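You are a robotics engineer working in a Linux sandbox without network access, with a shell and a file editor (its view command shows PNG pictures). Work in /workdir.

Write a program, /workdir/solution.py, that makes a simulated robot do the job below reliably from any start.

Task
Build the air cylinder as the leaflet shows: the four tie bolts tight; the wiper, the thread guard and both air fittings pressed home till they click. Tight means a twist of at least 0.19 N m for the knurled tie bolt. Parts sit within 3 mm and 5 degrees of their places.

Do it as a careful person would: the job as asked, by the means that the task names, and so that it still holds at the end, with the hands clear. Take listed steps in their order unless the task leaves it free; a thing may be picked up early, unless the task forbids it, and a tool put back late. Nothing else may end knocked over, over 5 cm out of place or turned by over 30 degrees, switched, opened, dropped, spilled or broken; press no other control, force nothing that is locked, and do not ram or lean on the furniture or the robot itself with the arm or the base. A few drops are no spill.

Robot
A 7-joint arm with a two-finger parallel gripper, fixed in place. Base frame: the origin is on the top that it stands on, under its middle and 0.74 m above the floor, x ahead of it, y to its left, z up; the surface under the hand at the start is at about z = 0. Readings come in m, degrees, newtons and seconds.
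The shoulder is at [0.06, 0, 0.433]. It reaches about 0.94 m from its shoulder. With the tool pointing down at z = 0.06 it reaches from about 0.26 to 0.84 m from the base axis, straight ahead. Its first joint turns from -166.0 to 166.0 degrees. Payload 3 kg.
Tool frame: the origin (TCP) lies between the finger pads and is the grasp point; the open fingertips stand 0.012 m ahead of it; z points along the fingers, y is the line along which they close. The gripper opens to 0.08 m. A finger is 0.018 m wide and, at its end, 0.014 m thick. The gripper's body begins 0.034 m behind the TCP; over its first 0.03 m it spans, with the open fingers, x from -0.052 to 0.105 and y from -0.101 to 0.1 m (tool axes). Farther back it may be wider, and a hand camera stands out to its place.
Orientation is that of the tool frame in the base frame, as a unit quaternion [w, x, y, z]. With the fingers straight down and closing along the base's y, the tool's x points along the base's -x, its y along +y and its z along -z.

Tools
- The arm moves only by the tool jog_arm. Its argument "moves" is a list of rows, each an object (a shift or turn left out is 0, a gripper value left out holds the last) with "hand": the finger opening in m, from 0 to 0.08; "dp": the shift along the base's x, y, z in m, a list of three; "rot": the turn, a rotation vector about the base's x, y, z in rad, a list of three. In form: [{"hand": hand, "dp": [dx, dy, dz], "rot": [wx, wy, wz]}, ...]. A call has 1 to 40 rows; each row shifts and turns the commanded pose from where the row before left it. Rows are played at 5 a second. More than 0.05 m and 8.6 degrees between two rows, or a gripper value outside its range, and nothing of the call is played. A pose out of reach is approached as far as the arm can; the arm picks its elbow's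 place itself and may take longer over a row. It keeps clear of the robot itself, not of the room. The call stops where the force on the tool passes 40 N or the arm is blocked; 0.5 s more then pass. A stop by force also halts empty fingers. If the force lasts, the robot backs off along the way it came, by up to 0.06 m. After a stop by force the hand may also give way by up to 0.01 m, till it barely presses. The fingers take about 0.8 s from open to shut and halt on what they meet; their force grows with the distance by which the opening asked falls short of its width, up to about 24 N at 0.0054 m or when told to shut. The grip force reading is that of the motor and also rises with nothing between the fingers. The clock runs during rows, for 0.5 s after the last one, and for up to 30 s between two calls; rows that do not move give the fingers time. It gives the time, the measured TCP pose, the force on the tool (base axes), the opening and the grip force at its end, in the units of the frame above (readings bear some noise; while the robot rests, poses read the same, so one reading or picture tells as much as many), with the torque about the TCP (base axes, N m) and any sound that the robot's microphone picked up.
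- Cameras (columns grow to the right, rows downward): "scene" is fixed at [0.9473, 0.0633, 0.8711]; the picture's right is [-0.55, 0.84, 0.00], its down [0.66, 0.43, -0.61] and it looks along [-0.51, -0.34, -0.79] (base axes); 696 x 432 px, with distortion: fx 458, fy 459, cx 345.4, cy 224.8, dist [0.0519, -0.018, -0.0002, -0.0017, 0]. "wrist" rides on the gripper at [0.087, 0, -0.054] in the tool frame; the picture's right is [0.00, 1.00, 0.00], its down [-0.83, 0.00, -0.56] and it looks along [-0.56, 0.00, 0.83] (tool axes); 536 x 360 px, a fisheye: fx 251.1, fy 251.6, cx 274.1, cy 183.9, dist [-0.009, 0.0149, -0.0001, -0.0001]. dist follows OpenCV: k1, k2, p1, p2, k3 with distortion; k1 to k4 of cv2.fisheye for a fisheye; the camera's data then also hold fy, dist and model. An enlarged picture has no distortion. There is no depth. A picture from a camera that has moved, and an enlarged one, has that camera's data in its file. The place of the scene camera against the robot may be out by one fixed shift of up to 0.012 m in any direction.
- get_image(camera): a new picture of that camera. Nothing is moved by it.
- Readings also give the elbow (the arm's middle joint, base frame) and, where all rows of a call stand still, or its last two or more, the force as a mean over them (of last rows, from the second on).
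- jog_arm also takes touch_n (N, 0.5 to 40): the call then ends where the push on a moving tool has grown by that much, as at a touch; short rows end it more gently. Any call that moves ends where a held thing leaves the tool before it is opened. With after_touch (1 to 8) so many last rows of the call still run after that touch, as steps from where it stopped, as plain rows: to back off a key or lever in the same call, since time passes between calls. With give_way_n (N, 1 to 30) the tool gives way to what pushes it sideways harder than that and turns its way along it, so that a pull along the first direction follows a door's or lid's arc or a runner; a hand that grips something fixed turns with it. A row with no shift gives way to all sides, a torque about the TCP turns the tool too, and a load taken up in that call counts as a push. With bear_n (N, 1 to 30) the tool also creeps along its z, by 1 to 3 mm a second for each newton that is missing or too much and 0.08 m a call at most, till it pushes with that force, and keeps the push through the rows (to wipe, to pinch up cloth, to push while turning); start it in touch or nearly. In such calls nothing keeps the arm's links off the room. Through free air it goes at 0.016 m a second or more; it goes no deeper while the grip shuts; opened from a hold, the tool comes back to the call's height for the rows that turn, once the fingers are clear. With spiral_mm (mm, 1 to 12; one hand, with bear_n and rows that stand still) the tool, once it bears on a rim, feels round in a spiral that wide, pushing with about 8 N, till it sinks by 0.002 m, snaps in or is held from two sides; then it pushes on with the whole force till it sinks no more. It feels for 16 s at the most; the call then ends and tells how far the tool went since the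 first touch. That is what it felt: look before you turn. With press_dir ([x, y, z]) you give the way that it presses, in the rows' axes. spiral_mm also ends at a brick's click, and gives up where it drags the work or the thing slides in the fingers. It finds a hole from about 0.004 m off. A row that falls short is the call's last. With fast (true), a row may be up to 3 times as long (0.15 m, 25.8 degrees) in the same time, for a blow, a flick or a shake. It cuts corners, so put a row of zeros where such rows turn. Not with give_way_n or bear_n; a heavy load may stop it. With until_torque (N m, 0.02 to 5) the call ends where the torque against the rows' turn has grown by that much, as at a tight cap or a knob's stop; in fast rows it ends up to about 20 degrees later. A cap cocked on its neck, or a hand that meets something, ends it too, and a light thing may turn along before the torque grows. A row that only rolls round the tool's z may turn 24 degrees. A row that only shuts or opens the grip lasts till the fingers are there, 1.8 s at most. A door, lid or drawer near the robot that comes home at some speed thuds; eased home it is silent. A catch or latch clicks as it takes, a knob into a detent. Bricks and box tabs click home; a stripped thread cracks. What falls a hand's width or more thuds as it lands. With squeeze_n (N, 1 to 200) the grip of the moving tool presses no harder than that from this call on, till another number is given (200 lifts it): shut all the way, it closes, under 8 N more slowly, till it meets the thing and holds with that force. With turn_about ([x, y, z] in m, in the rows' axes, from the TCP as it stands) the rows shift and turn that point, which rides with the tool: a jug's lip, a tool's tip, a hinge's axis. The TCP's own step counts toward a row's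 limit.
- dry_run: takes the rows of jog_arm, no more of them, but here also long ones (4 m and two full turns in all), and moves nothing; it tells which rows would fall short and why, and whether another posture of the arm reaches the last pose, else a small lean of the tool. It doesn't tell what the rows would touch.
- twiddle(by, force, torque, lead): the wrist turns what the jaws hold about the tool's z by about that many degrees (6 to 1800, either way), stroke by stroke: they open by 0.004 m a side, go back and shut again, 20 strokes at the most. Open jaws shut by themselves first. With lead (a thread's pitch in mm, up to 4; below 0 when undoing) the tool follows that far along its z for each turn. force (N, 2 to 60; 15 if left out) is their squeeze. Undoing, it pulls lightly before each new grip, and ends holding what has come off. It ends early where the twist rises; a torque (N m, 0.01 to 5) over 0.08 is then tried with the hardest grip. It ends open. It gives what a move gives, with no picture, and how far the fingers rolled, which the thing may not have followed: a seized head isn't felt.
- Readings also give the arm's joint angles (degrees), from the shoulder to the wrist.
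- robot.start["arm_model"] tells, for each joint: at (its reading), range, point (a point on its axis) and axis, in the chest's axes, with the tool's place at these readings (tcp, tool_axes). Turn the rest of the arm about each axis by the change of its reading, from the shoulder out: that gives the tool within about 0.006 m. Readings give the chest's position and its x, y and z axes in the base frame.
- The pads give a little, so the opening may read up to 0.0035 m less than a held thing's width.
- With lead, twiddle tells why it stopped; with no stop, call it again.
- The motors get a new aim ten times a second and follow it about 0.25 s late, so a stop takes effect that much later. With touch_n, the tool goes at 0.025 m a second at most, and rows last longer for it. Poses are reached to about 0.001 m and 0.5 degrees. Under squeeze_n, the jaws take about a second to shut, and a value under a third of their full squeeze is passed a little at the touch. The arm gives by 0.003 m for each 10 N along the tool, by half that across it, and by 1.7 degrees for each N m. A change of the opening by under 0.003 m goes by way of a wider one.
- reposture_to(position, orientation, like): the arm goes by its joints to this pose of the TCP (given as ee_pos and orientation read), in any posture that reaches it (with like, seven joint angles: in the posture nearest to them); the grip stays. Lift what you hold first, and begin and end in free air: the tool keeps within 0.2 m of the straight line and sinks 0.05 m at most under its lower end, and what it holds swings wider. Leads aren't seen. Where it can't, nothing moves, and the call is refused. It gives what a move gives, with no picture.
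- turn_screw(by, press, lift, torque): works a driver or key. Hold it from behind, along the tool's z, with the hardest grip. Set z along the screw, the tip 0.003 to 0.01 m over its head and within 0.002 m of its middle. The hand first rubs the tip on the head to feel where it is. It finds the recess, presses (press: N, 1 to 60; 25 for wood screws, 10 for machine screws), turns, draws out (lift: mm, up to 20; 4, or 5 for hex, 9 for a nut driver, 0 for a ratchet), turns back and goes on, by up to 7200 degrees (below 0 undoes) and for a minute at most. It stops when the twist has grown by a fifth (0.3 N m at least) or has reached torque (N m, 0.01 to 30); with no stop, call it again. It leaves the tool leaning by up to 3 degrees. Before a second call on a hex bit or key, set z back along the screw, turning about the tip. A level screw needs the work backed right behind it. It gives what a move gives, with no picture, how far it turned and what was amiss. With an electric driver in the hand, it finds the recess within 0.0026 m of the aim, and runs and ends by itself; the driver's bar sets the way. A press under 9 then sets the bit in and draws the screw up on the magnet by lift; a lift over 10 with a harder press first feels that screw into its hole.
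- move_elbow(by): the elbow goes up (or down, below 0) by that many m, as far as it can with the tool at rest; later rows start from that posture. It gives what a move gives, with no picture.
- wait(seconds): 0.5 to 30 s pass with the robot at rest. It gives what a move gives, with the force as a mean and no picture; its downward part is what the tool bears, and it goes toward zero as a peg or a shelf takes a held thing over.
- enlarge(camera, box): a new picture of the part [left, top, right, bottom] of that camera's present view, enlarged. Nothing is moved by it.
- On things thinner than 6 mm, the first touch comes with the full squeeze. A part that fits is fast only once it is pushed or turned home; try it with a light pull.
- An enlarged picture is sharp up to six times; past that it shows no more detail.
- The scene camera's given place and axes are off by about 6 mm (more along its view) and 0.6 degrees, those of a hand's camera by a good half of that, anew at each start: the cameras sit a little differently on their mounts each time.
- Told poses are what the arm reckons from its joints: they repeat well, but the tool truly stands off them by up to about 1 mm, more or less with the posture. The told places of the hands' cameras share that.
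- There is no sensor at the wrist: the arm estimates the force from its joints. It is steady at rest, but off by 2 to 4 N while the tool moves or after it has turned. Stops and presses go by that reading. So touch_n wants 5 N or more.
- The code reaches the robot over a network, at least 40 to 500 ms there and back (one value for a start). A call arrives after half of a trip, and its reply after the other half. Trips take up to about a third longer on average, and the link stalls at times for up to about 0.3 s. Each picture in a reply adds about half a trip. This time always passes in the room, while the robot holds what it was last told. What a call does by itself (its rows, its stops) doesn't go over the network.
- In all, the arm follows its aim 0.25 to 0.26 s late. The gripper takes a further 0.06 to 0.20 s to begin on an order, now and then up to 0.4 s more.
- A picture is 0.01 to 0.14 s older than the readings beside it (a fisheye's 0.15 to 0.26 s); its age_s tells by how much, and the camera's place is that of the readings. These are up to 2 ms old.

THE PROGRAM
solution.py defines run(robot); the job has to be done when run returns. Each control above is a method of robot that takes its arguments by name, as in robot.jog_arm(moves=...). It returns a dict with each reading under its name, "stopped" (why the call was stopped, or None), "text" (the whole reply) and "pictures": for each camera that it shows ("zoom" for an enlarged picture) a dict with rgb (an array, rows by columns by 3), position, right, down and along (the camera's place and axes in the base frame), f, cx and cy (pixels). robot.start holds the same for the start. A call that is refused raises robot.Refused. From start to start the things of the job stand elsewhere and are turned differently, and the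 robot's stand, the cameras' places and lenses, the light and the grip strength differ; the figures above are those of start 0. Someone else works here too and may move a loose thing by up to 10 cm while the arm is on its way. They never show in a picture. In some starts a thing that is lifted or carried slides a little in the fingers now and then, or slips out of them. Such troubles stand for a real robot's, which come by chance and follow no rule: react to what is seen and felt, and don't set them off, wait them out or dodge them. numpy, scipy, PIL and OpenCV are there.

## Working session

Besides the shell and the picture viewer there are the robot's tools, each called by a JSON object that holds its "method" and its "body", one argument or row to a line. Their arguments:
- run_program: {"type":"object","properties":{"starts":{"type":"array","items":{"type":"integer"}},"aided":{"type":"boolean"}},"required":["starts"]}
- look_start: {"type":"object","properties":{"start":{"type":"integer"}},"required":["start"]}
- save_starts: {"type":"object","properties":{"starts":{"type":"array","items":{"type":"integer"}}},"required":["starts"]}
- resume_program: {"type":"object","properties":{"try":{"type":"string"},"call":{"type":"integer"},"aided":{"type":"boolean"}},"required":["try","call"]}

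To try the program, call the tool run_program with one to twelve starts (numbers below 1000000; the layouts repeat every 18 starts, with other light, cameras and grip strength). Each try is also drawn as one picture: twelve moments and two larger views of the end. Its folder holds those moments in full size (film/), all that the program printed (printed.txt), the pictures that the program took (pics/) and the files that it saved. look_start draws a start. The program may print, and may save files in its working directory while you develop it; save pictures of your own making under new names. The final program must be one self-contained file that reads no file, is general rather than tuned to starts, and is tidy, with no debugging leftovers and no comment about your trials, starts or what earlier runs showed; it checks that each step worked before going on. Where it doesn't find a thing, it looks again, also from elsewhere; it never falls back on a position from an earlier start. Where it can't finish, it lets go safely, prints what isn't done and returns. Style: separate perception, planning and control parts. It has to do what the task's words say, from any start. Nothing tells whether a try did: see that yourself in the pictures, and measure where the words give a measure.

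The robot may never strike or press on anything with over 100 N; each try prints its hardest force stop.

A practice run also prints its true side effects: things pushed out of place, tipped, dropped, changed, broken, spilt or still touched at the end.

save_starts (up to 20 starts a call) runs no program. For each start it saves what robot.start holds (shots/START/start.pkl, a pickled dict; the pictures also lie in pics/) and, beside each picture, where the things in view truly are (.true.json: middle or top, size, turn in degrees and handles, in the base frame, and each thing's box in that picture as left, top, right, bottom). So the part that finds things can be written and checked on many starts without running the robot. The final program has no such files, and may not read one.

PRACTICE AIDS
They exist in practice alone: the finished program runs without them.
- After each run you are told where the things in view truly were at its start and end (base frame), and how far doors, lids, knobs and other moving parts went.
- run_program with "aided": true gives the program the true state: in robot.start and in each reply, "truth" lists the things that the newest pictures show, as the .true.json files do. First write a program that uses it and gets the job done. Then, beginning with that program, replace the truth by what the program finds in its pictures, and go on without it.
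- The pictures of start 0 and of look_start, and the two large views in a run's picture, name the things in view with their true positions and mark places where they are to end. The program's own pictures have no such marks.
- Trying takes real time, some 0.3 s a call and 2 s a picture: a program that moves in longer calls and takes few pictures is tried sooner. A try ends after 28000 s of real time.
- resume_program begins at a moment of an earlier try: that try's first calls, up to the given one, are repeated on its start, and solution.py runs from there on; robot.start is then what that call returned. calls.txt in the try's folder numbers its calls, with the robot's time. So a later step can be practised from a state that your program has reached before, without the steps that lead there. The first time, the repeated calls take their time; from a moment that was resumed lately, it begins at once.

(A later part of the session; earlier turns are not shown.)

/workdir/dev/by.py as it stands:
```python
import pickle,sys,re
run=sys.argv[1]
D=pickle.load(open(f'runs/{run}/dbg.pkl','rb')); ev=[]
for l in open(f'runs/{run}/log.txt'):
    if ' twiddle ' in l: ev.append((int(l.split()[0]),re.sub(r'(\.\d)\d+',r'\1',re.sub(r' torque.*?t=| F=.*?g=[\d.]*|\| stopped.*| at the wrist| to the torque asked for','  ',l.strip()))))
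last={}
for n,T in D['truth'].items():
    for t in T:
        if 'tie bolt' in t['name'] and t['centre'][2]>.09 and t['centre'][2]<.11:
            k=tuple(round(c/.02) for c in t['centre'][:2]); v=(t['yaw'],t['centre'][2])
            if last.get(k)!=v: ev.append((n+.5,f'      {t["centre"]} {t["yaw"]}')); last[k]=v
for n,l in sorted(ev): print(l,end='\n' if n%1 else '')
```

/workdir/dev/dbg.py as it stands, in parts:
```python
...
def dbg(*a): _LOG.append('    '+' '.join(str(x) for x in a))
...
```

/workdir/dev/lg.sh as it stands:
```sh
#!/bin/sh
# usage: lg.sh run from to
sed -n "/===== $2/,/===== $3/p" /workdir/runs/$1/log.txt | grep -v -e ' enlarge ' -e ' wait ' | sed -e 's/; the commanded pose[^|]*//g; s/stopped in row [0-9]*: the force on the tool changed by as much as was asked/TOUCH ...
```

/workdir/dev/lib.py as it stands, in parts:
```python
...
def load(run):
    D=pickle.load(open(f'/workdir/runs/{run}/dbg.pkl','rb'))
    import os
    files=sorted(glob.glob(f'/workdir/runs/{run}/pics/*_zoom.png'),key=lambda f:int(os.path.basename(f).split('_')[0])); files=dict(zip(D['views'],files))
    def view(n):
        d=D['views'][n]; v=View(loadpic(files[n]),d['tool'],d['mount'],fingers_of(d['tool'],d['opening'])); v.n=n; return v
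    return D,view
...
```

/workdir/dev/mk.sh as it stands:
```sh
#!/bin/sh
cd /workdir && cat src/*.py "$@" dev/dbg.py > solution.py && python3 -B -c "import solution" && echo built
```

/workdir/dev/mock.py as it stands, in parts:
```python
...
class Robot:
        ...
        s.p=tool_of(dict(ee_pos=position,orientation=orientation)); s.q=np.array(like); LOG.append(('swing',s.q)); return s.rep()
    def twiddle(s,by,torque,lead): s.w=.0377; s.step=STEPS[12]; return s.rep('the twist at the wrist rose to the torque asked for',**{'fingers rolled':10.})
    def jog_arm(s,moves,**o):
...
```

```bash
cd /workdir; ls -d runs/017*; sed -n '/^315 /,$p' runs/017_start90/log.txt | sed -e 's/; the commanded pose[^|]*//g' | cut -c1-220 | head -30; for r in 91 94 96 98; do echo == $r; python3 dev/by.py 017_start$r | grep twiddle | sed 's/ twiddle//; s/ q=\[[^]]*\]//; s/fingers rolled/fr/; s/strokes/st/; s/  */ /g' | cut -c1-200; done
```

```text
runs/017_start100
runs/017_start101
runs/017_start102
runs/017_start103
runs/017_start105
runs/017_start90
runs/017_start91
runs/017_start92
runs/017_start94
runs/017_start95
runs/017_start96
runs/017_start98
315 twiddle by=215.80000000000015 torque=0.25 lead=1.0 -> t=873.5 p=[396.1, -364.3, 168.5] F=[3.4, 0.4, -0.8] w=38.1 g=0.1 q=[-42, 20, -5, 138, 5, 22, -27] STOPPED<the twist at the wrist rose to the torque asked for> | f
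    turned 96.0 6.047222222222222 0.25
316 jog_arm n=3 dp=[0.0, 0.0, 79.6] -> t=875.2 p=[395.6, -364.7, 248.5] F=[1.0, 0.9, -1.0] w=38.1 g=0.0
317 reposture_to  -> t=877.3 p=[464.5, -297.2, 217.7] F=[3.2, 0.8, -1.2] w=38.1 g=0.1 q=[-36, 14, 0, 137, 0, 29, -76]
318 jog_arm n=2 dp=[0.0, 0.0, -14.7] -> t=878.3 p=[464.0, -296.6, 203.6] F=[3.2, 1.6, -1.0] w=38.1 g=0.2
319 enlarge box=[157, 0, 425, 268]
    mate 0.7594111890489991 0.6488946684005201 [ 0.22 -0.79 -0.11] 0.26516577895694127
320 jog_arm touch_n=8 n=2 dp=[0.1, -0.0, -34.6] -> t=880.9 p=[463.8, -296.6, 169.0] F=[1.3, -1.7, 0.0] w=38.1 g=0.0
321 twiddle by=143.8000000000001 torque=0.25 lead=1.0 -> t=901.0 p=[463.0, -296.2, 170.9] F=[-5.3, -1.5, 2.8] w=39.0 g=0.2 q=[-4, 24, -29, 136, 27, 26, 63] | fingers rolled: 144.0 | strokes: 3
    turned 144.0 6.08 0.0
    SETBACK it is not tight yet
322 jog_arm n=3 dp=[0.0, 0.0, 47.2] -> t=902.7 p=[463.3, -295.9, 217.9] F=[-2.4, -2.2, 3.3] w=39.0 g=0.0
323 reposture_to  -> t=904.6 p=[464.6, -296.7, 218.0] F=[-3.4, -0.9, 2.3] w=39.0 g=0.2 q=[-36, 14, -1, 137, 1, 29, 93]
324 jog_arm n=2 dp=[0.0, 0.0, -14.9] -> t=905.7 p=[464.6, -296.8, 202.8] F=[-2.8, -1.0, 2.3] w=39.0 g=0.0
325 enlarge box=[156, 164, 340, 348]
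    mate 0.6958764761757876 0.6428571428571429 [-0.07  0.09  0.34] 0.17324377625780585
326 jog_arm touch_n=8 n=2 dp=[-0.2, 0.8, -34.0] -> t=908.3 p=[464.1, -296.4, 168.9] F=[0.0, -0.3, -0.2] w=39.0 g=0.0
327 twiddle by=107.99999999999994 torque=0.25 lead=1.0 -> t=925.5 p=[464.2, -296.2, 170.4] F=[-0.2, -0.3, -0.1] w=38.1 g=0.0 q=[2, 26, -34, 135, 34, 27, 118] | fingers rolled: 108.0 | strokes: 2
    turned 108.0 6.08 0.0
    SETBACK it is not tight yet
    SETBACK a bolt is out of the hand's reach
    SETBACK a bolt is out of the hand's reach
    SETBACK a bolt is out of the hand's reach
    SETBACK a bolt is out of the hand's reach
    SETBACK a bolt is out of the hand's reach
    SETBACK a bolt is out of the hand's reach
    SETBACK a bolt is out of the hand's reach
    SETBACK a bolt is out of the hand's reach
    SETBACK a bolt is out of the hand's reach
    SETBACK a bolt is out of the hand's reach
== 91
293 by=1800.0 572.3 p=[364.3, 446.0, 171.5] | fr: 1110.0 | st: 7 [0.364, 0.446, 0.1] -123.0
295 by=970.8 635.0 p=[364.1, 446.1, 169.2] | fr: 900.0 | st: 6 [0.364, 0.446, 0.097] 55.0
297 by=70.8 656.9 p=[364.0, 445.8, 169.4] | fr: 71.0 | st: 2 [0.364, 0.446, 0.097] -16.0
303 by=1800.0 725.6 p=[295.8, 514.2, 174.1] | fr: 930.0 | st: 6 [0.296, 0.514, 0.1] 76.0
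305 by=1222.8 788.2 p=[296.1, 513.7, 170.2] | fr: 900.0 | st: 6 [0.296, 0.514, 0.098] -104.0
307 by=322.8 817.7 p=[295.5, 514.1, 169.2] | fr: 323.0 | st: 3 [0.296, 0.514, 0.097] -68.0
313 by=215.7 850.2 p=[363.9, 446.1, 168.6] STOPPED<the twist rose > | fr: 105.0 | st: 3 [0.364, 0.446, 0.097] -120.0
319 by=143.7 876.5 p=[294.5, 514.7, 169.5] | fr: 144.0 | st: 3 [0.296, 0.514, 0.097] -94.0
325 by=107.9 906.1 p=[296.2, 514.0, 169.2] | fr: 108.0 | st: 3 [0.296, 0.514, 0.097] -96.0
331 by=107.9 935.1 p=[295.6, 514.3, 169.8] | fr: 108.0 | st: 3 [0.296, 0.514, 0.097] -99.0
337 by=107.9 964.4 p=[296.2, 513.9, 169.5] | fr: 108.0 | st: 3343 twiddle by=107.9 995.1 p=[296.1, 514.0, 168.4] q=[80, 29, -14, 123, 14, 30, 84] | fingers rolled: 108.0 | strokes: 3 [0.296, 0.514, 0.
349 by=107.9 1025.2 p=[296.4, 513.9, 169.8] | fr: 108.0 | st: 3 [0.296, 0.514, 0.097] -101.0
355 by=107.9 1055.4 p=[296.5, 513.8, 169.9] | fr: 108.0 | st: 3 [0.296, 0.514, 0.097] -102.0
361 by=107.9 1084.4 p=[296.7, 513.8, 169.9] | fr: 108.0 | st: 3 [0.296, 0.514, 0.097] -103.0
367 by=107.9 1114.6 p=[295.6, 514.2, 169.3] | fr: 108.0 | st: 3373 twiddle by=107.9 1143.8 p=[296.3, 514.0, 169.6] q=[80, 29, -13, 123, 13, 30, 84] | fingers rolled: 108.0 | strokes: 3379 twiddle by=1
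385 by=107.9 1202.1 p=[295.9, 513.2, 169.7] | fr: 108.0 | st: 3
== 94
306 by=1800.0 690.3 p=[364.0, 346.5, 171.3] | fr: 950.0 | st: 6 [0.364, 0.346, 0.1] 55.0
308 by=1130.8 754.2 p=[363.9, 346.7, 168.9] | fr: 900.0 | st: 6 [0.364, 0.346, 0.098] -127.0
310 by=230.8 783.0 p=[363.7, 346.5, 169.4] | fr: 231.0 | st: 3 [0.364, 0.346, 0.097] 1.0
316 by=1800.0 858.0 p=[295.6, 414.2, 171.5] | fr: 1110.0 | st: 7 [0.296, 0.414, 0.1] -75.0
318 by=1042.8 922.2 p=[295.3, 414.3, 169.8] | fr: 900.0 | st: 6 [0.296, 0.414, 0.097] 107.0
320 by=142.8 947.1 p=[295.9, 414.6, 168.7] | fr: 143.0 | st: 3 [0.296, 0.414, 0.097] -36.0
326 by=215.7 975.1 p=[363.4, 347.2, 170.3] | fr: 216.0 | st: 2 [0.364, 0.346, 0.097] -109.0
333 by=107.9 1008.6 p=[363.5, 346.7, 169.2] | fr: 108.0 | st: 3 [0.364, 0.346, 0.097] -113.0
339 by=107.9 1042.3 p=[363.4, 346.8, 169.5] | fr: 108.0 | st: 3 [0.364, 0.346, 0.097] -112.0
345 by=107.9 1067.4 p=[364.2, 346.4, 169.6] | fr: 108.0 | st: 2 [0.364, 0.346, 0.097] -115.0
== 96
299 by=1800.0 638.8 p=[364.2, 146.5, 171.7] | fr: 1120.0 | st: 7 [0.364, 0.146, 0.1] -125.0
301 by=960.8 701.8 p=[364.2, 146.9, 167.7] | fr: 890.0 | st: 6 [0.364, 0.146, 0.097] 64.0
303 by=70.8 723.9 p=[364.0, 146.7, 169.4] | fr: 71.0 | st: 2 [0.364, 0.146, 0.097] -7.0
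309 by=1800.0 793.0 p=[296.0, 214.8, 173.0] | fr: 910.0 | st: 6 [0.296, 0.214, 0.101] 125.0
311 by=1242.8 855.8 p=[296.4, 213.9, 170.2] | fr: 910.0 | st: 6 [0.296, 0.214, 0.098] -70.0
313 by=332.8 885.2 p=[296.2, 214.8, 170.8] | fr: 333.0 | st: 3 [0.296, 0.214, 0.097] -48.0
319 by=215.7 920.2 p=[364.4, 146.8, 170.1] | fr: 216.0 | st: 3 [0.364, 0.146, 0.097] -118.0
325 by=107.9 937.7 p=[365.1, 146.9, 170.3] | fr: 108.0 | st: 2 [0.364, 0.146, 0.097] -119.0
331 by=107.9 976.0 p=[364.2, 146.5, 168.3] | fr: 108.0 | st: 4 [0.364, 0.146, 0.097] -120.0
337 by=107.9 1012.9 p=[364.6, 146.3, 168.8] | fr: 108.0 | st: 4 [0.364, 0.146, 0.097] -122.0
343 by=107.9 1043.8 p=[364.1, 146.6, 168.8] | fr: 108.0 | st: 3 [0.364, 0.146, 0.097] -123.0
349 by=107.9 1075.8 p=[364.6, 146.5, 168.4] | fr: 108.0 | st: 3355 twiddle by=107.9 1106.7 p=[363.8, 146.8, 168.6] q=[23, 4, 3, 166, -1, 9, 54] | fingers rolled: 108.0 | strokes: 3 [0.364, 0.146, 0.09
361 by=107.9 1145.9 p=[364.3, 146.4, 168.5] | fr: 108.0 | st: 4 [0.364, 0.146, 0.097] -125.0
367 by=107.9 1176.0 p=[364.4, 146.3, 168.1] STOPPED<the twist rose > | fr: 71.0 | st: 3 373 twiddle by=143.8 1208.4 p=[296.6, 214.5, 170.4] q=[37, 2, 5, 170, -1, 8, 47] | fingers rolled: 144.0 | strok
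379 by=107.9 1238.4 p=[295.7, 214.8, 170.2] | fr: 108.0 | st: 2 [0.296, 0.214, 0.097] -57.0
385 by=107.9 1268.7 p=[295.9, 214.8, 169.0] | fr: 108.0 | st: 2 [0.296, 0.214, 0.097] -61.0
391 by=107.9 1306.6 p=[296.4, 214.5, 169.3] | fr: 108.0 | st: 3397 twiddle by=107.9 1336.2 p=[295.7, 214.7, 170.0] q=[40, 2, 2, 170, -1, 8, 71] | fingers rolled: 108.0 | strokes: 2 [0.296, 0.214, 0.09
403 by=107.9 1365.9 p=[296.8, 215.3, 169.3] | fr: 108.0 | st: 2 [0.296, 0.214, 0.097] -66.0
409 by=107.9 1395.1 p=[296.6, 213.9, 169.4] | fr: 108.0 | st: 2 [0.296, 0.214, 0.097] -67.0
415 by=107.9 1423.7 p=[296.7, 214.3, 170.2] | fr: 108.0 | st: 2 [0.296, 0.214, 0.097] -69.0
421 by=107.9 1461.5 p=[295.9, 214.4, 169.8] | fr: 108.0 | st: 3 [0.296, 0.214, 0.097] -70.0
427 by=107.9 1499.8 p=[296.7, 213.7, 170.0] | fr: 108.0 | st: 3433 twiddle by=107.9 1528.5 p=[297.5, 213.3, 169.5] q=[39, 2, 2, 170, -1, 8, 70] | fingers rolled: 108.0 | strokes: 2 [0.296, 0.214, 0.09
439 by=107.9 1558.5 p=[295.2, 215.4, 170.0] | fr: 108.0 | st: 2 [0.296, 0.214, 0.097] -72.0
== 98
293 by=1800.0 551.1 p=[364.3, 296.0, 170.6] | fr: 1130.0 | st: 7 [0.364, 0.296, 0.1] -61.0
295 by=950.8 615.8 p=[364.3, 296.4, 168.4] | fr: 900.0 | st: 6 [0.364, 0.296, 0.097] 124.0
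297 by=50.8 630.3 p=[364.0, 296.5, 169.2] | fr: 51.0 | st: 1 [0.364, 0.296, 0.097] 74.0
304 by=1800.0 704.0 p=[296.4, 363.6, 173.2] | fr: 950.0 | st: 6 [0.296, 0.364, 0.1] 105.0
306 by=1202.8 769.0 p=[296.2, 363.9, 170.3] | fr: 900.0 | st: 6 [0.296, 0.364, 0.098] -76.0
308 by=302.8 798.8 p=[295.7, 364.2, 169.8] | fr: 303.0 | st: 3 [0.296, 0.364, 0.097] -19.0
314 by=215.7 824.8 p=[364.6, 294.5, 169.4] | fr: 216.0 | st: 2 [0.364, 0.296, 0.097] -51.0
320 by=107.9 864.5 p=[364.1, 296.1, 169.6] | fr: 108.0 | st: 4 [0.364, 0.296, 0.097] -53.0
326 by=107.9 888.5 p=[364.3, 296.3, 169.7] | fr: 108.0 | st: 2 [0.364, 0.296, 0.097] -54.0
332 by=107.9 922.0 p=[363.2, 296.2, 169.2] | fr: 108.0 | st: 3 [0.364, 0.296, 0.097] -55.0
```

```bash
cd /workdir; cat src/g_kin.py; python3 - <<'E'
import pickle
D=pickle.load(open('runs/017_start90/dbg.pkl','rb'))
n=max(D['truth']); print([t for t in D['truth'][n] if 'bolt' in t['name']][0])
E
sed -n '/===== bronze/,$p' runs/017_start92/log.txt | grep -v -e enlarge -e ' wait' | sed -e 's/; the commanded pose[^|]*//g; s/| stopped.*//' | cut -c1-250 | head -40
```

```text
# ======================================================================================
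# Planning
# ======================================================================================

TOOL_DOWN = np.diag([-1.0, 1.0, -1.0])


def tool_pose(point, yaw, pitch=0.0):
    """The tool at point. Its camera looks toward yaw, and the fingers lean that way by pitch."""
    return frame(turn("z", yaw) @ turn("y", -pitch) @ TOOL_DOWN, point)


def tool_yaw(pose):
    return float(np.degrees(np.arctan2(-pose[0, 1], pose[1, 1])))


def tool_pitch(pose):
    return float(np.degrees(np.arctan2(-pose[2, 0], -pose[2, 2])))


def turns(axis, angles):
    return Rotation.from_rotvec(np.outer(angles, axis))


def turn_toward(axis, u, w, product=0.0):
    """The turn (rad) about axis that brings u nearest to w; by how much more or less it has to be
    turned to have that scalar product with w; and whether it can have it. For rows of vectors."""
    across = u - np.outer(u @ axis, axis)
    a, b = (across * w).sum(-1), (np.cross(axis, u) * w).sum(-1)
    cosine = (product - ((u - across) * w).sum(-1)) / np.hypot(a, b)
    return np.arctan2(b, a), np.arccos(np.clip(cosine, -1, 1)), np.abs(cosine) <= 1


class Kinematics:
    """The arm as robot.start describes it."""

    def __init__(self, start):
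        model, chest = start["arm_model"], np.array(start["chest position"])
        self.zero, self.limits = np.array(model["at"]), np.array(model["range"])
        self.points, self.axes = np.array(model["point"]) + chest, unit(model["axis"])
        self.tool = frame(tool_of(start)[:3, :3], model["tcp"] + chest)
        self.shoulder = self.points[0]

    def bearing(self, point):
        return float(np.degrees(np.arctan2(point[1] - self.shoulder[1], point[0] - self.shoulder[0])))

    def distance(self, point):
        return norm((np.asarray(point) - self.shoulder)[:2])

    def forward(self, joints):
        """The tool's pose, and a point and the direction of each joint's axis."""
        rotation, shift, points, axes = np.eye(3), np.zeros(3), [], []
        for point, axis, angle in zip(self.points, self.axes, np.radians(joints - self.zero)):
            points.append(rotation @ point + shift)
            axes.append(rotation @ axis)
            rotation = rotation @ from_rotvec(axis * angle)
            shift = points[-1] - rotation @ point
        return frame(rotation, shift) @ self.tool, np.array(points), np.array(axes)

    def slack(self, joints):
        """How far the joints are from the nearest of their stops."""
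        return np.minimum(joints - self.limits[:, 0], self.limits[:, 1] - joints).min(-1)

    def postures(self, pose):
        """All joint angles for the pose. The last joint's angle is tried in steps; the distance of
        the wrist from the shoulder then gives the elbow's, and the others follow."""
        axes, (shoulder, elbow, wrist, flange) = self.axes, self.points[[0, 3, 4, 6]]
        spins, sides = (grid.ravel() for grid in np.meshgrid(np.radians(np.arange(*self.limits[6]) - self.zero[6]), (1, -1)))
        motion = pose @ inverse(self.tool)
        from_hand = turns(axes[6], spins).apply(apply(inverse(motion), shoulder) - flange) + flange - wrist
        lower, upper = wrist - elbow, shoulder - elbow
        product = (lower @ lower + upper @ upper - (from_hand ** 2).sum(1)) / 2
        folded, opened, spans = turn_toward(axes[3], lower[None], upper, product)
        from_forearm = turns(axes[3], opened - folded).apply(upper) - lower
        straight, bent, bends = turn_toward(axes[5], from_hand, axes[4], from_forearm @ axes[4])
        nods = straight + sides * bent
        rolls = turn_toward(axes[4], turns(axes[5], nods).apply(from_hand), from_forearm)[0]
        outer = np.c_[folded - opened, rolls, nods, spins]
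        upper_arm = Rotation.from_matrix(motion[:3, :3])
        for axis, angles in zip(axes[:2:-1], outer.T[::-1]):
            upper_arm = upper_arm * turns(axis, -angles)
        x, y, z = (upper_arm * Rotation.from_euler("ZYZ", self.zero[:3], degrees=True)).as_matrix().T
        inner = np.degrees(np.c_[np.arctan2(z[1], z[0]), np.arccos(np.clip(z[2], -1, 1)), np.arctan2(y[2], -x[2])])
        outer = np.degrees(outer) + self.zero[3:]
        joints = np.vstack([np.c_[angles, outer][spans & bends] for angles in (inner, inner * (1, -1, 1) + (180, 0, 180))])
        joints = self.limits.mean(1) + wrap(joints - self.limits.mean(1))
        return joints[self.slack(joints) > 1.5]

    def track(self, pose, joints):
        """The joint angles that the arm comes to when it is jogged to the pose, or None if it falls short."""
        for _ in range(16):
            tool, points, axes = self.forward(joints)
            miss = np.r_[pose[:3, 3] - tool[:3, 3], 0.3 * cv2.Rodrigues(pose[:3, :3] @ tool[:3, :3].T)[0][:, 0]]
            if norm(miss) < 2e-4:
                return joints if self.slack(joints) > 0.3 else None
            jacobian = np.c_[np.cross(axes, tool[:3, 3] - points), 0.3 * axes]
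            change = np.degrees(jacobian @ np.linalg.solve(jacobian.T @ jacobian + 2e-5 * np.eye(6), miss))
            joints = joints + change * min(1.0, 10.0 / np.abs(change).max())
        return None

    def upright(self, joints):
        """The arm drawn up with the tool hanging down, facing the same way as at these joint angles."""
        return np.array([np.clip(self.bearing(self.forward(joints)[1][4]), -100, 100), -10, 0, 135, 0, 55, joints[6]])


{'name': 'knurled tie bolt', 'centre': [0.396, -0.364, 0.097], 'size': [0.025, 0.025, 0.145], 'yaw': 177.0, 'tilt': 0, 'foot_top_z': [0.025, 0.169]}
    ===== bronze rod bush 12
297 jog_arm n=3 dp=[0.0, 0.0, 42.2] -> t=496.5 p=[313.6, 313.2, 217.2] F=[-0.1, 0.3, -1.3] w=31.0 g=0.0
298 jog_arm n=2 dp=[0.0, 0.0, 0.0] hand=38.8 -> t=497.7 p=[313.6, 313.2, 217.1] F=[-0.2, 0.3, -1.8] w=38.7 g=0.0
299 reposture_to  -> t=500.6 p=[314.6, 246.6, 218.1] F=[-1.3, -2.3, -5.0] w=38.7 g=0.1 q=[44, -5, 1, 164, -1, 21, 84]
300 jog_arm n=2 dp=[0.0, 0.0, -9.0] -> t=501.6 p=[314.6, 245.6, 209.5] F=[-1.2, -4.0, -4.6] w=38.7 g=0.1
    mate 0.6669040902691534 0.6539473684210526 [-0.23  0.32  0.08] 0.05963085437855398
302 jog_arm touch_n=8 n=2 dp=[0.2, 0.8, -34.4] -> t=503.9 p=[314.4, 246.8, 174.5] F=[-0.3, 0.6, 0.5] w=38.7 g=0.1
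303 twiddle by=1800.0 torque=0.25 lead=1.0 -> t=567.1 p=[314.6, 245.5, 171.1] F=[-0.3, 0.1, -2.3] w=37.8 g=0.1 q=[40, 6, 3, 164, -4, 11, 108] | fingers rolled: 920.0 | strokes: 6
    turned 920.0 2.5555555555555554 0.0
304 jog_arm touch_n=8 n=2 dp=[0.0, 1.1, 1.0] -> t=568.1 p=[314.6, 246.6, 172.0] F=[-0.3, -0.3, -0.1] w=37.8 g=0.0
305 twiddle by=1160.8000000000002 torque=0.25 lead=1.0 -> t=630.5 p=[314.3, 245.7, 170.5] F=[0.4, 0.5, 1.2] w=37.8 g=0.0 q=[40, 6, 4, 164, -3, 10, 107] | fingers rolled: 900.0 | strokes: 6
    turned 900.0 5.055555555555555 0.0
306 jog_arm touch_n=8 n=2 dp=[0.3, 0.9, -0.7] -> t=631.5 p=[314.6, 246.8, 169.5] F=[-0.6, -0.2, -1.1] w=37.8 g=0.0
307 twiddle by=260.8000000000002 torque=0.25 lead=1.0 -> t=660.2 p=[314.7, 246.2, 168.2] F=[0.0, 2.9, 4.5] w=37.8 g=0.1 q=[22, 7, 19, 164, -10, 10, 13] | fingers rolled: 261.0 | strokes: 3
    turned 261.0 5.780555555555555 0.0
308 jog_arm n=4 dp=[0.0, 0.0, 80.1] -> t=662.0 p=[314.6, 245.8, 249.0] F=[-0.1, 3.8, 4.1] w=37.8 g=0.1
309 reposture_to  -> t=665.2 p=[247.0, 314.1, 217.7] F=[-0.3, 0.4, 0.8] w=37.8 g=0.0 q=[54, -4, 6, 162, 2, 21, 98]
310 jog_arm n=2 dp=[0.0, 0.0, -9.0] -> t=666.1 p=[247.1, 314.4, 209.0] F=[-0.2, 1.3, 1.6] w=37.8 g=0.0
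    mate 0.6776763962346801 0.6409638554216868 [-0.12  0.38  0.44] 0.04770630545095855
312 jog_arm touch_n=8 n=2 dp=[-0.1, 0.5, -34.1] -> t=668.5 p=[246.8, 314.5, 174.5] F=[0.4, -1.1, 0.0] w=37.8 g=0.0
313 twiddle by=1800.0 torque=0.25 lead=1.0 -> t=730.9 p=[246.8, 313.7, 171.7] F=[-1.2, -0.7, -0.4] w=38.4 g=0.1 q=[48, 7, 10, 162, -4, 12, 102] | fingers rolled: 900.0 | strokes: 6
    turned 900.0 2.5 0.0
314 jog_arm touch_n=8 n=2 dp=[-0.3, 0.7, 0.9] -> t=731.8 p=[246.2, 314.4, 172.3] F=[0.9, 0.6, -0.2] w=38.4 g=0.1
315 twiddle by=1252.8000000000002 torque=0.25 lead=1.0 -> t=794.8 p=[246.3, 313.9, 170.9] F=[0.6, 0.3, -0.7] w=38.1 g=0.0 q=[49, 7, 9, 161, -8, 12, 106] | fingers rolled: 900.0 | strokes: 6
    turned 900.0 5.0 0.0
316 jog_arm touch_n=8 n=2 dp=[0.2, 0.5, -0.7] -> t=795.8 p=[246.5, 314.7, 169.7] F=[0.1, -0.3, 0.1] w=38.1 g=0.1
317 twiddle by=352.8000000000002 torque=0.25 lead=1.0 -> t=824.6 p=[246.6, 313.8, 168.0] F=[0.7, -0.7, 0.2] w=38.1 g=0.1 q=[48, 8, 10, 162, -6, 11, 97] | fingers rolled: 353.0 | strokes: 3
    turned 353.0 5.980555555555555 0.0
318 jog_arm n=3 dp=[0.0, 0.0, 50.0] -> t=826.1 p=[246.0, 313.6, 218.5] F=[0.5, 0.5, -2.1] w=38.1 g=0.1
319 reposture_to  -> t=827.2 p=[315.0, 246.5, 218.4] F=[0.0, -1.0, -0.9] w=38.1 g=0.1 q=[38, -5, 6, 164, 2, 21, 92]
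320 jog_arm n=2 dp=[0.0, 0.0, -14.4] -> t=828.2 p=[315.0, 246.6, 203.9] F=[0.0, -0.4, 0.2] w=38.1 g=0.1
    mate 0.656226603734944 0.6635514018691588 [-0.31  0.22  0.2 ] 0.05314087820107716
322 jog_arm touch_n=8 n=2 dp=[-0.1, -0.1, -34.4] -> t=830.6 p=[314.3, 246.8, 169.5] F=[0.3, 0.4, -0.3] w=38.1 g=0.0
323 twiddle by=215.80000000000015 torque=0.25 lead=1.0 -> t=855.3 p=[314.1, 245.9, 169.1] F=[0.6, 3.7, 4.8] w=38.1 g=0.0 q=[17, 7, 24, 163, -14, 11, -16] STOPPED<the twist at the wrist rose to the torque asked for> | fingers rolled: 90.0 | strokes: 3
    turned 90.0 6.030555555555555 0.25
324 jog_arm n=3 dp=[0.0, 0.0, 79.0] -> t=857.0 p=[314.1, 245.8, 247.9] F=[1.8, 3.8, 4.7] w=38.1 g=0.2
325 reposture_to  -> t=858.9 p=[246.6, 315.2, 217.9] F=[2.1, 4.6, 6.9] w=38.1 g=0.0 q=[58, -4, 2, 162, 0, 21, -70]
326 jog_arm n=2 dp=[0.0, 0.0, -14.2] -> t=859.9 p=[246.9, 314.1, 204.0] F=[1.0, 5.9, 7.7] w=38.1 g=0.1
    mate 0.7037561428015404 0.6414602346805737 [ 0.22 -0.07 -0.02] 0.1314776431904079
328 jog_arm touch_n=8 n=2 dp=[0.3, -0.5, -35.0] -> t=862.3 p=[246.4, 314.0, 168.9] F=[2.2, -0.5, -0.8] w=38.1 g=0.0
```

```bash
cd /workdir; grep -n -B12 -A16 -m1 "40 N" runs/017_start92/log.txt | grep -v -e enlarge -e ' wait' | sed -e 's/; the commanded pose[^|]*//g; s/| stopped.*//; s/^[0-9]*[-:]//' | cut -c1-250; grep twiddle runs/017_start92/log.txt | sed 's/ torque.*-> / /; s/ F=.*q=/ q=/; s/| stopped.*//' | cut -c1-170 | tail -n +7
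```

```text
328 jog_arm touch_n=8 n=2 dp=[0.3, -0.5, -35.0] -> t=862.3 p=[246.4, 314.0, 168.9] F=[2.2, -0.5, -0.8] w=38.1 g=0.0
329 twiddle by=143.8000000000001 torque=0.25 lead=1.0 -> t=877.5 p=[246.1, 314.6, 168.4] F=[1.0, 0.5, -1.3] w=38.7 g=0.2 q=[56, 7, 3, 161, -3, 11, -61] STOPPED<the twist at the wrist rose to the torque asked for> | fingers rolled: 44.0 | strokes: 2 
    turned 44.0 6.08 0.25
330 jog_arm n=3 dp=[0.0, 0.0, 49.7] -> t=879.1 p=[246.1, 314.6, 217.6] F=[0.4, 0.1, -1.1] w=38.7 g=0.1
331 reposture_to  -> t=881.1 p=[246.5, 246.5, 218.3] F=[0.6, -1.1, -2.4] w=38.7 g=0.0 q=[78, -13, -31, 172, -19, 21, -14]
332 jog_arm n=2 dp=[0.0, 0.0, -9.0] -> t=882.0 p=[246.7, 245.9, 209.4] F=[0.5, -1.7, -1.8] w=38.7 g=0.1
    mate 0.6646433230164517 0.6716247139588101 [0.16 0.03 0.15] -0.0027049641284975223
334 jog_arm touch_n=8 n=2 dp=[0.6, -0.0, -34.3] -> t=884.4 p=[246.8, 246.5, 174.7] F=[1.0, 0.3, -0.2] w=38.7 g=0.0
335 twiddle by=1800.0 torque=0.25 lead=1.0 -> t=949.5 p=[246.1, 245.9, 173.5] F=[-1.9, -3.7, -7.6] w=37.8 g=0.0 q=[38, 0, 15, 172, -2, 8, 96] | fingers rolled: 1020.0 | strokes: 7
    turned 1020.0 2.8333333333333335 0.0
336 jog_arm touch_n=8 n=2 dp=[0.9, 0.2, -1.5] -> t=950.5 p=[247.4, 247.2, 171.9] F=[0.9, -1.1, 1.5] w=37.8 g=0.1
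337 twiddle by=1276.8000000000002 torque=0.25 lead=1.0 -> t=999.8 p=[246.9, 246.2, 171.0] F=[1.2, 0.2, 4.6] w=23.6 g=14.7 q=[26, 1, 25, 171, -5, 7, 30] STOPPED<the force on the tool passed its limit at 40 N (the readings are from after the stop)| sto
    SETBACK the bolt could not be turned (the force on the tool passed its limit at 40 N (the readings are from after the stop)
338 jog_arm n=3 dp=[0.0, 0.0, 46.1] -> t=1000.8 p=[246.5, 246.1, 172.5] F=[1.4, 4.2, 4.3] w=23.2 g=36.1 STOPPED<stopped in row 2: the force on the tool passed its limit at 40 N (the readings are from after the stop)| stops so far: 2, the hardest at 4
    SETBACK the arm fell short (stopped in row 2: the force on the tool passed its limit at 40 N (the readings are from after the stop)
339 jog_arm n=3 dp=[0.0, 0.0, 44.5] -> t=1001.7 p=[246.0, 246.0, 175.0] F=[-3.9, 1.0, 10.4] w=23.2 g=35.7 STOPPED<stopped in row 2: the force on the tool passed its limit at 40 N (the readings are from after the stop)| stops so far: 3, the hardest at
    SETBACK the arm fell short (stopped in row 2: the force on the tool passed its limit at 40 N (the readings are from after the stop)
340 jog_arm n=3 dp=[0.0, 0.0, 42.1] -> t=1002.6 p=[245.8, 245.8, 177.3] F=[-3.1, 0.8, 11.0] w=23.2 g=34.7 STOPPED<stopped in row 2: the force on the tool passed its limit at 40 N (the readings are from after the stop)| stops so far: 4, the hardest at
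    SETBACK the arm fell short (stopped in row 2: the force on the tool passed its limit at 40 N (the readings are from after the stop)
341 jog_arm n=2 dp=[0.0, 0.0, 39.8] -> t=1003.7 p=[246.6, 244.8, 214.3] F=[1.3, 2.1, 4.3] w=0.0 g=28.8 STOPPED<stopped in row 2: the held thing left the tool| stops so far: 4, the hardest at 40 N 
    SETBACK the arm fell short (stopped in row 2: the held thing left the tool
342 jog_arm n=2 dp=[0.0, 0.0, 2.9] -> t=1004.7 p=[246.7, 245.0, 217.2] F=[1.4, 2.6, 4.1] w=0.0 g=28.3 | stops so far: 4, the hardest at 40 N
343 jog_arm n=2 dp=[0.0, 0.0, 0.0] hand=38.8 -> t=1006.1 p=[246.6, 245.0, 217.2] F=[1.5, 2.5, 3.8] w=39.1 g=0.1 | stops so far: 4, the hardest at 40 N
344 reposture_to  -> t=1007.8 p=[246.4, 246.3, 206.5] F=[0.9, 1.8, 6.7] w=39.1 g=0.0 q=[47, -9, 7, 172, 3, 17, 11] | stops so far: 4, the hardest at 40 N
    mate 0.6185948807786273 0.7514654161781946 [-0.36 -0.07  0.04] 0.008273399854374475
347 jog_arm touch_n=8 n=2 dp=[-0.5, -0.1, -34.6] -> t=1011.3 p=[246.9, 246.4, 172.2] F=[0.6, 1.6, -0.1] w=39.1 g=0.0 | stops so far: 4, the hardest at 40 N
323 twiddle by=215.80000000000015 t=855.3 p=[314.1, 245.9, 169.1] q=[17, 7, 24, 163, -14, 11, -16] STOPPED<the twist at the wrist rose to the torque asked for> | fingers 
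329 twiddle by=143.8000000000001 t=877.5 p=[246.1, 314.6, 168.4] q=[56, 7, 3, 161, -3, 11, -61] STOPPED<the twist at the wrist rose to the torque asked for> | fingers rol
335 twiddle by=1800.0 t=949.5 p=[246.1, 245.9, 173.5] q=[38, 0, 15, 172, -2, 8, 96] | fingers rolled: 1020.0 | strokes: 7
337 twiddle by=1276.8000000000002 t=999.8 p=[246.9, 246.2, 171.0] q=[26, 1, 25, 171, -5, 7, 30] STOPPED<the force on the tool passed its limit at 40 N (the readings are f
348 twiddle by=1276.8 t=1085.8 p=[247.4, 247.5, 174.7] q=[28, 0, 25, 171, -1, 8, 3] STOPPED<the twist at the wrist rose to the torque asked for> | stops so far: 4, the ha
354 twiddle by=1800.0 t=1159.7 p=[314.6, 314.0, 171.7] q=[94, 14, -37, 153, 29, 18, 120] | stops so far: 4, the hardest at 40 N | fingers rolled: 1040.0 | strokes: 7
356 twiddle by=1256.8000000000002 t=1224.7 p=[314.3, 313.5, 169.7] q=[92, 14, -34, 154, 30, 17, 120] | stops so far: 4, the hardest at 40 N | fingers rolled: 900.0 | stro
358 twiddle by=356.8000000000002 t=1264.2 p=[314.6, 314.0, 169.6] q=[66, 11, -13, 154, 10, 15, 41] STOPPED<the twist at the wrist rose to the torque asked for> | stops so
364 twiddle by=125.80000000000015 t=1310.9 p=[313.9, 245.9, 168.6] q=[35, 6, 8, 163, -4, 11, 36] | stops so far: 4, the hardest at 40 N | fingers rolled: 126.0 | strokes:
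370 twiddle by=107.99999999999994 t=1341.0 p=[313.8, 245.9, 170.8] q=[29, 6, 13, 164, -9, 11, 78] | stops so far: 4, the hardest at 40 N | fingers rolled: 108.0 | strokes
376 twiddle by=107.99999999999994 t=1369.5 p=[314.2, 247.1, 169.5] q=[39, 6, 4, 164, -4, 10, 75] | stops so far: 4, the hardest at 40 N | fingers rolled: 108.0 | strokes:
382 twiddle by=107.99999999999994 t=1398.5 p=[315.7, 242.3, 170.0] q=[35, 6, 7, 164, -6, 11, 76] | stops so far: 4, the hardest at 40 N | fingers rolled: 108.0 | strokes:
388 twiddle by=107.99999999999994 t=1427.4 p=[314.0, 245.9, 169.9] q=[32, 6, 10, 164, -7, 10, 77] | stops so far: 4, the hardest at 40 N | fingers rolled: 108.0 | strokes
394 twiddle by=107.99999999999994 t=1454.0 p=[313.7, 245.8, 168.3] q=[24, 6, 18, 163, -10, 11, 50] STOPPED<the twist at the wrist rose to the torque asked for> | stops so
400 twiddle by=107.99999999999994 t=1495.5 p=[245.5, 314.3, 168.5] q=[51, 7, 7, 162, -3, 11, 93] | stops so far: 4, the hardest at 40 N | fingers rolled: 108.0 | strokes:
406 twiddle by=107.99999999999994 t=1524.6 p=[245.7, 313.6, 168.4] q=[36, 8, 20, 161, -13, 12, 34] STOPPED<the twist at the wrist rose to the torque asked for> | stops so
412 twiddle by=389.79999999999984 t=1557.9 p=[246.1, 246.0, 169.8] q=[40, 1, 12, 171, -4, 7, -54] STOPPED<the twist at the wrist rose to the torque asked for> | stops so 
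418 twiddle by=107.99999999999994 t=1574.5 p=[315.3, 311.8, 169.4] q=[61, 11, -9, 155, 6, 14, 104] | stops so far: 4, the hardest at 40 N | fingers rolled: 108.0 | stroke
424 twiddle by=107.99999999999994 t=1600.6 p=[314.3, 313.8, 168.7] q=[65, 11, -12, 155, 10, 14, 111] | stops so far: 4, the hardest at 40 N | fingers rolled: 108.0 | stro
430 twiddle by=107.99999999999994 t=1617.6 p=[315.0, 312.8, 169.2] q=[68, 11, -15, 155, 12, 15, 110] | stops so far: 4, the hardest at 40 N | fingers rolled: 108.0 | stro
436 twiddle by=107.99999999999994 t=1634.3 p=[314.4, 312.2, 170.2] q=[70, 11, -16, 155, 13, 15, 110] | stops so far: 4, the hardest at 40 N | fingers rolled: 108.0 | stro
442 twiddle by=107.99999999999994 t=1651.8 p=[315.0, 312.9, 169.1] q=[63, 11, -10, 155, 8, 15, 113] | stops so far: 4, the hardest at 40 N | fingers rolled: 108.0 | strok
448 twiddle by=107.99999999999994 t=1669.5 p=[313.8, 313.2, 169.5] q=[66, 11, -12, 155, 10, 15, 112] | stops so far: 4, the hardest at 40 N | fingers rolled: 108.0 | stro
454 twiddle by=107.99999999999994 t=1685.6 p=[313.6, 313.2, 169.5] q=[71, 11, -17, 155, 13, 14, 110] | stops so far: 4, the hardest at 40 N | fingers rolled: 108.0 | stro
460 twiddle by=107.99999999999994 t=1702.4 p=[314.0, 314.6, 169.6] q=[64, 11, -11, 155, 8, 15, 113] | stops so far: 4, the hardest at 40 N | fingers rolled: 108.0 | strok
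466 twiddle by=107.99999999999994 t=1719.3 p=[313.3, 313.3, 169.1] q=[66, 11, -13, 155, 10, 14, 112] | stops so far: 4, the hardest at 40 N | fingers rolled: 108.0 | stro
472 twiddle by=107.99999999999994 t=1746.2 p=[314.8, 313.6, 167.9] q=[60, 11, -8, 155, 5, 14, 84] | stops so far: 4, the hardest at 40 N | fingers rolled: 108.0 | strokes
478 twiddle by=107.99999999999994 t=1773.1 p=[314.7, 313.2, 168.8] q=[65, 11, -12, 155, 10, 14, 118] | stops so far: 4, the hardest at 40 N | fingers rolled: 108.0 | stro
```

```bash
cd /workdir; grep -h twiddle runs/*/log.txt | grep -o "twiddle .* ->" | sed 's/by=[-0-9.]*//' | sort | uniq -c; for f in $(grep -l "twiddle.*force=" runs/*/log.txt); do echo $f; grep twiddle $f | sed 's/ F=.*g=[-0-9.]*//; s/| stopped.*//; s/ q=\[[^]]*\]//' | cut -c1-200 | head -12; done | head -60
```

```text
    196 twiddle  torque=0.25 lead=1.0 ->
```

```bash
cd /workdir; dev/lg.sh 017_start103 "tie bolt 10" zzz 200 | head -40; cat dev/res.py; cat dev/show.py
```

```text
    ===== tie bolt 10
266 jog n=2 dp=[0.0,0.0,39.6] -> p=[246.3,364.0,217.1] F=[-0.5,0.1,1.0] w=30.4
267 jog n=2 dp=[0.0,0.0,0.0] hand=38.8 -> p=[246.3,364.0,217.0] F=[-0.7,0.0,0.6] w=38.4
268 jog n=2 dp=[0.0,0.0,10.0] -> p=[246.3,363.9,227.0] F=[0.1,0.7,0.3] w=38.4
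269 swing -> p=[412.6,70.0,227.6] F=[0.1,0.1,1.0] w=38.4 q=[16,-6,-5,164,-1,23,-98]
272 jog n=3 dp=[0.0,0.0,-43.1] -> p=[412.6,70.4,184.0] F=[0.4,0.4,0.7] w=38.4
    close look 0.72 [-0.35  0.12 -0.11] 0.36 pitch 2.64e-07
274 jog n=2 dp=[0.1,0.1,-7.0] -> p=[412.9,70.6,177.6] F=[0.5,0.2,1.5] w=38.4
275 jog touch_n=8 n=2 dp=[-0.1,-0.0,-27.6] -> p=[412.5,71.2,149.7] F=[-1.3,0.6,-1.7] w=38.4
276 jog n=2 dp=[0.0,0.0,0.0] hand=0.0 -> p=[412.5,71.2,149.7] F=[-1.0,0.6,-1.1] w=23.6
277 jog n=5 dp=[0.0,0.0,43.0] -> p=[412.3,71.0,193.1] F=[-1.4,-1.0,0.1] w=0.0 STOPPED<stopped in row 5: the held thing left the tool| stopped in row 5: the held thing left the tool
    SETBACK it slipped out of the fingers
278 swing -> p=[432.8,36.9,285.9] F=[-1.1,-0.3,-0.9] w=0.0 q=[10,-15,-5,160,-2,35,-113]
281 swing -> p=[446.2,91.7,285.0] F=[-0.2,-0.8,-2.4] w=0.0 q=[20,-11,-6,156,-2,35,-195]
284 swing -> p=[412.6,407.1,417.1] F=[-0.2,-0.5,-0.4] w=0.0 q=[38,-1,12,122,0,59,-191]
287 swing -> p=[443.7,54.1,417.4] F=[-1.2,0.6,0.2] w=0.0 q=[23,-28,-14,148,-8,59,-196]
290 swing -> p=[400.7,93.6,417.4] F=[-0.6,-0.3,-1.4] w=0.0 q=[18,-34,-3,154,-2,61,-193]
293 swing -> p=[118.6,418.5,417.3] F=[0.4,-0.8,-0.1] w=0.0 q=[81,-21,1,143,0,58,-188]
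296 swing -> p=[120.3,738.6,416.8] F=[0.8,0.2,0.1] w=0.0 q=[83,38,3,65,-2,77,-184]
299 swing -> p=[269.9,426.5,187.3] F=[-1.7,0.1,-0.6] w=0.0 q=[62,15,2,142,-1,22,-176]
302 swing -> p=[271.4,429.0,186.8] F=[-1.9,-0.6,-2.2] w=0.0 q=[63,16,1,141,-1,23,-85]
    pinpoint [271.41 427.02   8.43] []
305 jog n=3 dp=[0.0,0.0,75.0] -> p=[270.8,428.2,262.3] F=[0.1,-1.2,-1.0] w=0.0
306 swing -> p=[416.7,575.2,417.0] F=[-1.0,-0.9,-1.5] w=0.0 q=[59,24,-1,88,0,68,-62]
    SETBACK it was not found
309 swing -> p=[392.6,35.7,285.5] F=[-0.6,-0.9,-1.5] w=0.0 q=[6,-22,0,167,0,35,-54]
312 swing -> p=[377.8,90.0,285.2] F=[1.0,-2.4,-1.2] w=0.0 q=[15,-23,0,168,0,36,46]
315 swing -> p=[282.3,329.6,416.7] F=[0.9,-2.7,-0.6] w=0.0 q=[54,-25,2,147,0,58,56]
318 swing -> p=[368.1,96.6,416.8] F=[-0.5,-2.2,-1.3] w=0.0 q=[14,-41,3,158,3,63,106]
321 swing -> p=[370.0,-26.8,416.7] F=[-1.0,-0.1,-1.5] w=0.0 q=[-5,-44,0,160,0,64,-125]
324 swing -> p=[264.1,234.9,187.3] F=[0.0,-0.8,-0.6] w=0.0 q=[46,-3,3,172,1,12,-131]
327 swing -> p=[266.3,235.2,187.4] F=[0.5,-0.7,-0.9] w=0.0 q=[48,-3,1,171,1,12,-42]
    pinpoint [264.89 233.77   8.47] []
330 jog n=3 dp=[0.0,0.0,75.0] -> p=[266.0,235.0,262.6] F=[-1.1,-1.7,-1.3] w=0.0
331 swing -> p=[196.3,287.6,417.4] F=[-0.6,0.3,-1.4] w=0.0 q=[65,-42,0,159,0,63,-85]
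334 swing -> p=[197.8,608.3,417.6] F=[-1.1,-0.3,-0.9] w=0.0 q=[73,14,4,103,-1,64,-72]
337 swing -> p=[415.6,574.8,416.9] F=[-0.8,-0.8,-0.6] w=0.0 q=[61,23,-3,88,1,68,-62]
    SETBACK it was not found
340 swing -> p=[392.6,36.0,285.6] F=[0.3,-1.3,-0.6] w=0.0 q=[6,-22,0,167,0,36,-54]
343 swing -> p=[377.1,89.2,285.2] F=[-0.5,-2.0,0.3] w=0.0 q=[15,-23,1,168,0,36,46]
# res.py RUN index [last] [extra.py]: builds a solution.py that resumes at that step; prints the call number
import sys,pickle,subprocess,base64
run,i=sys.argv[1],int(sys.argv[2]); last=int(sys.argv[3]) if len(sys.argv)>3 else 16
S=pickle.load(open(f'/workdir/runs/{run}/dbg.pkl','rb'))['snap'][i]
subprocess.run(['/workdir/dev/mk.sh'])
open('/workdir/solution.py','a').write(f'''
import base64 as _b64
_S=_pickle.loads(_b64.b64decode({base64.b64encode(S)!r}))
def _run(robot):
    j=_restore(robot,_S)
    for i in range({i},{last}+1): j.do(i)
'''+''.join(open(f).read() for f in sys.argv[4:]))
print('call',pickle.loads(S)['n'])
import sys; sys.path.insert(0,'/workdir/dev')
from lib import *
# show.py cols scale run:n,n,n run:n ...   (n- = no overlay)
ims=[]
for a in sys.argv[3:]:
    run,ns=a.split(':'); D,view=load(run)
    for t in ns.split(','):
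        n=min(k for k in D['views'] if k>=int(t.rstrip('-'))); best={}
        for m,name,pose,sup,sh in D['fits']:
            if m==n and name and sup>=best.get(name,(0,))[0]: best[name]=(sup,pose)
        items=[] if t.endswith('-') else [(globals()[k].shape,p) for k,(s,p) in best.items()]
        ims.append(label(overlay(view(n),items,float(sys.argv[2])),f"{n} "+' '.join(f'{k[:5]}{s:.2f}' for k,(s,p) in best.items())))
mont(ims,'/workdir/pics/a.png',int(sys.argv[1]),1)
```

```bash
cd /workdir; dev/lg.sh 017_start95 "tie bolt 10" zzz 200 | head -34; python3 - <<'E'
import pickle
for r in (95,103):
    D=pickle.load(open(f'runs/017_start{r}/dbg.pkl','rb'))
    seen={}
    for n,T in D['truth'].items():
        for t in T:
            if 'bolt' in t['name'] and n>200: seen.setdefault((t['name'][:8],tuple(t['centre']),t['tilt']),n)
    print(r,seen)
E
```

```text
    ===== tie bolt 10
258 jog n=3 dp=[0.0,0.0,42.4] -> p=[431.3,12.3,216.9] F=[-1.3,-2.1,-0.2] w=30.7
259 jog n=2 dp=[0.0,0.0,0.0] hand=38.8 -> p=[431.4,12.3,216.8] F=[-1.1,-1.8,-0.6] w=38.5
260 jog n=2 dp=[0.0,0.0,10.0] -> p=[431.3,12.4,227.1] F=[-0.1,-0.9,-0.8] w=38.5
261 swing -> p=[230.0,-398.3,227.0] F=[0.5,-2.3,-0.5] w=38.5 q=[-60,4,-6,150,1,26,-87]
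264 jog n=3 dp=[0.0,0.0,-43.0] -> p=[230.1,-398.1,184.3] F=[0.0,-2.7,0.9] w=38.5
    close look 0.57 [ 0.21  1.69 -0.08] 0.44 pitch 3.60e-09
266 jog n=2 dp=[0.5,0.5,-7.0] -> p=[231.1,-397.3,176.9] F=[1.9,-2.5,-0.9] w=38.5
267 jog touch_n=8 n=2 dp=[0.0,-0.0,-27.6] -> p=[230.9,-397.3,149.6] F=[-0.9,0.1,2.0] w=38.5
268 jog n=2 dp=[0.0,0.0,0.0] hand=0.0 -> p=[230.9,-397.4,149.5] F=[-1.0,0.1,2.1] w=23.7
269 jog n=5 dp=[0.0,0.0,43.0] -> p=[231.3,-397.7,192.5] F=[-2.1,0.5,-1.0] w=0.0 STOPPED<stopped in row 5: the held thing left the tool| stopped in row 5: the held thing left the tool
    SETBACK it slipped out of the fingers
270 swing -> p=[201.5,-413.7,285.6] F=[-2.0,-0.5,-0.4] w=0.0 q=[-67,-5,-4,149,-1,36,-100]
273 swing -> p=[281.0,-392.3,186.9] F=[-0.8,-0.3,1.7] w=0.0 q=[-60,12,0,147,0,21,-90]
276 swing -> p=[270.5,-390.3,187.2] F=[-1.8,0.3,1.8] w=0.0 q=[-62,12,0,148,0,20,-182]
    pinpoint [ 274.36 -396.3     8.42] []
279 swing -> p=[247.4,-426.2,285.2] F=[-2.6,1.2,-0.8] w=0.0 q=[-40,0,-26,143,0,37,-186]
282 swing -> p=[576.0,-100.5,416.8] F=[-3.1,-0.3,3.8] w=0.0 q=[-12,-3,1,124,0,59,-191]
285 swing -> p=[340.2,-365.5,416.4] F=[-2.5,1.0,3.2] w=0.0 q=[-27,-15,-25,136,-7,58,-197]
288 swing -> p=[354.3,-102.5,187.2] F=[-1.0,0.2,2.7] w=0.0 q=[-13,-3,-6,172,-1,11,-198]
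291 swing -> p=[361.1,-94.9,187.1] F=[-2.8,-0.3,2.3] w=0.0 q=[-19,-3,1,171,0,12,-108]
    pinpoint [ 360.75 -102.62    8.43] [(106,0.45,24),(109,0.43,18)]
294 jog n=2 dp=[0.0,0.0,30.0] -> p=[360.3,-95.3,217.3] F=[-3.1,-0.6,1.3] w=0.0
295 jog n=2 dp=[0.0,0.0,0.0] hand=38.8 -> p=[360.4,-95.3,217.2] F=[-3.3,-0.5,0.6] w=39.0
    SETBACK it is out of the hand's reach
296 swing -> p=[354.2,-125.3,285.4] F=[-1.7,1.3,1.6] w=39.0 q=[-21,-26,-3,169,-2,36,-112]
299 swing -> p=[356.0,-85.5,221.2] F=[-1.2,1.3,1.5] w=39.0 q=[-16,-13,0,173,-1,20,-76]
300 jog n=2 dp=[0.0,0.0,-33.7] -> p=[355.6,-85.9,187.5] F=[-1.3,1.6,0.8] w=39.0
302 jog n=2 dp=[0.0,0.0,33.7] -> p=[355.5,-86.1,220.9] F=[-1.5,1.1,0.5] w=39.0
303 swing -> p=[359.1,-96.4,187.2] F=[-0.6,-0.5,0.8] w=39.0 q=[-24,-3,7,171,1,12,11]
    pinpoint [352.47 -92.71   8.39] []
306 jog n=2 dp=[0.0,0.0,40.0] -> p=[359.0,-96.3,226.9] F=[-0.4,0.5,-1.0] w=39.0
307 swing -> p=[371.6,-62.6,285.2] F=[1.1,-0.1,-4.1] w=39.0 q=[-12,-26,1,170,1,36,108]
310 swing -> p=[495.3,-17.0,417.2] F=[-1.4,-0.7,-3.1] w=39.0 q=[-4,-18,2,140,1,58,87]
95 {('knurled ', (0.392, -0.308, 0.077), 2): 201, ('knurled ', (0.337, -0.338, 0.077), 2): 201, ('knurled ', (0.287, -0.367, 0.077), 2): 201, ('knurled ', (0.232, -0.396, 0.077), 2): 201, ('knurled ', (0.392, -0.307, 0.121), 2): 228, ('knurled ', (0.392, -0.307, 0.248), 2): 229, ('knurled ', (0.43, -0.084, 0.277), 1): 230, ('knurled ', (0.431, -0.085, 0.234), 1): 231, ('knurled ', (0.431, -0.084, 0.231), 0): 234, ('knurled ', (0.431, -0.083, 0.103), 0): 235, ('knurled ', (0.336, -0.337, 0.121), 2): 248, ('knurled ', (0.336, -0.337, 0.248), 2): 249, ('knurled ', (0.431, 0.014, 0.308), 1): 250, ('knurled ', (0.431, 0.014, 0.234), 1): 251, ('knurled ', (0.432, 0.012, 0.231), 0): 254, ('knurled ', (0.431, 0.013, 0.103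), 0): 255, ('knurled ', (0.23, -0.396, 0.077), 3): 269}
103 {('knurled ', (0.41, 0.134, 0.077), 2): 201, ('knurled ', (0.411, 0.072, 0.077), 2): 201, ('knurled ', (0.414, 0.014, 0.077), 2): 201, ('knurled ', (0.415, -0.048, 0.077), 2): 201, ('knurled ', (0.41, 0.135, 0.077), 2): 235, ('knurled ', (0.41, 0.134, 0.12), 2): 236, ('knurled ', (0.411, 0.135, 0.248), 2): 237, ('knurled ', (0.314, 0.297, 0.277), 1): 238, ('knurled ', (0.314, 0.296, 0.235), 1): 239, ('knurled ', (0.315, 0.296, 0.231), 0): 242, ('knurled ', (0.314, 0.296, 0.103), 0): 243, ('knurled ', (0.414, -0.048, 0.12), 2): 256, ('knurled ', (0.414, -0.048, 0.288), 2): 257, ('knurled ', (0.245, 0.365, 0.286), 1): 258, ('knurled ', (0.246, 0.365, 0.233), 1): 259, ('knurled ', (0.246, 0.365, 0.232), 1): 260, ('knurled ', (0.247, 0.364, 0.231), 0): 262, ('knurled ', (0.246, 0.364, 0.103), 0): 263, ('knurled ', (0.409, 0.071, 0.077), 3): 277}
```

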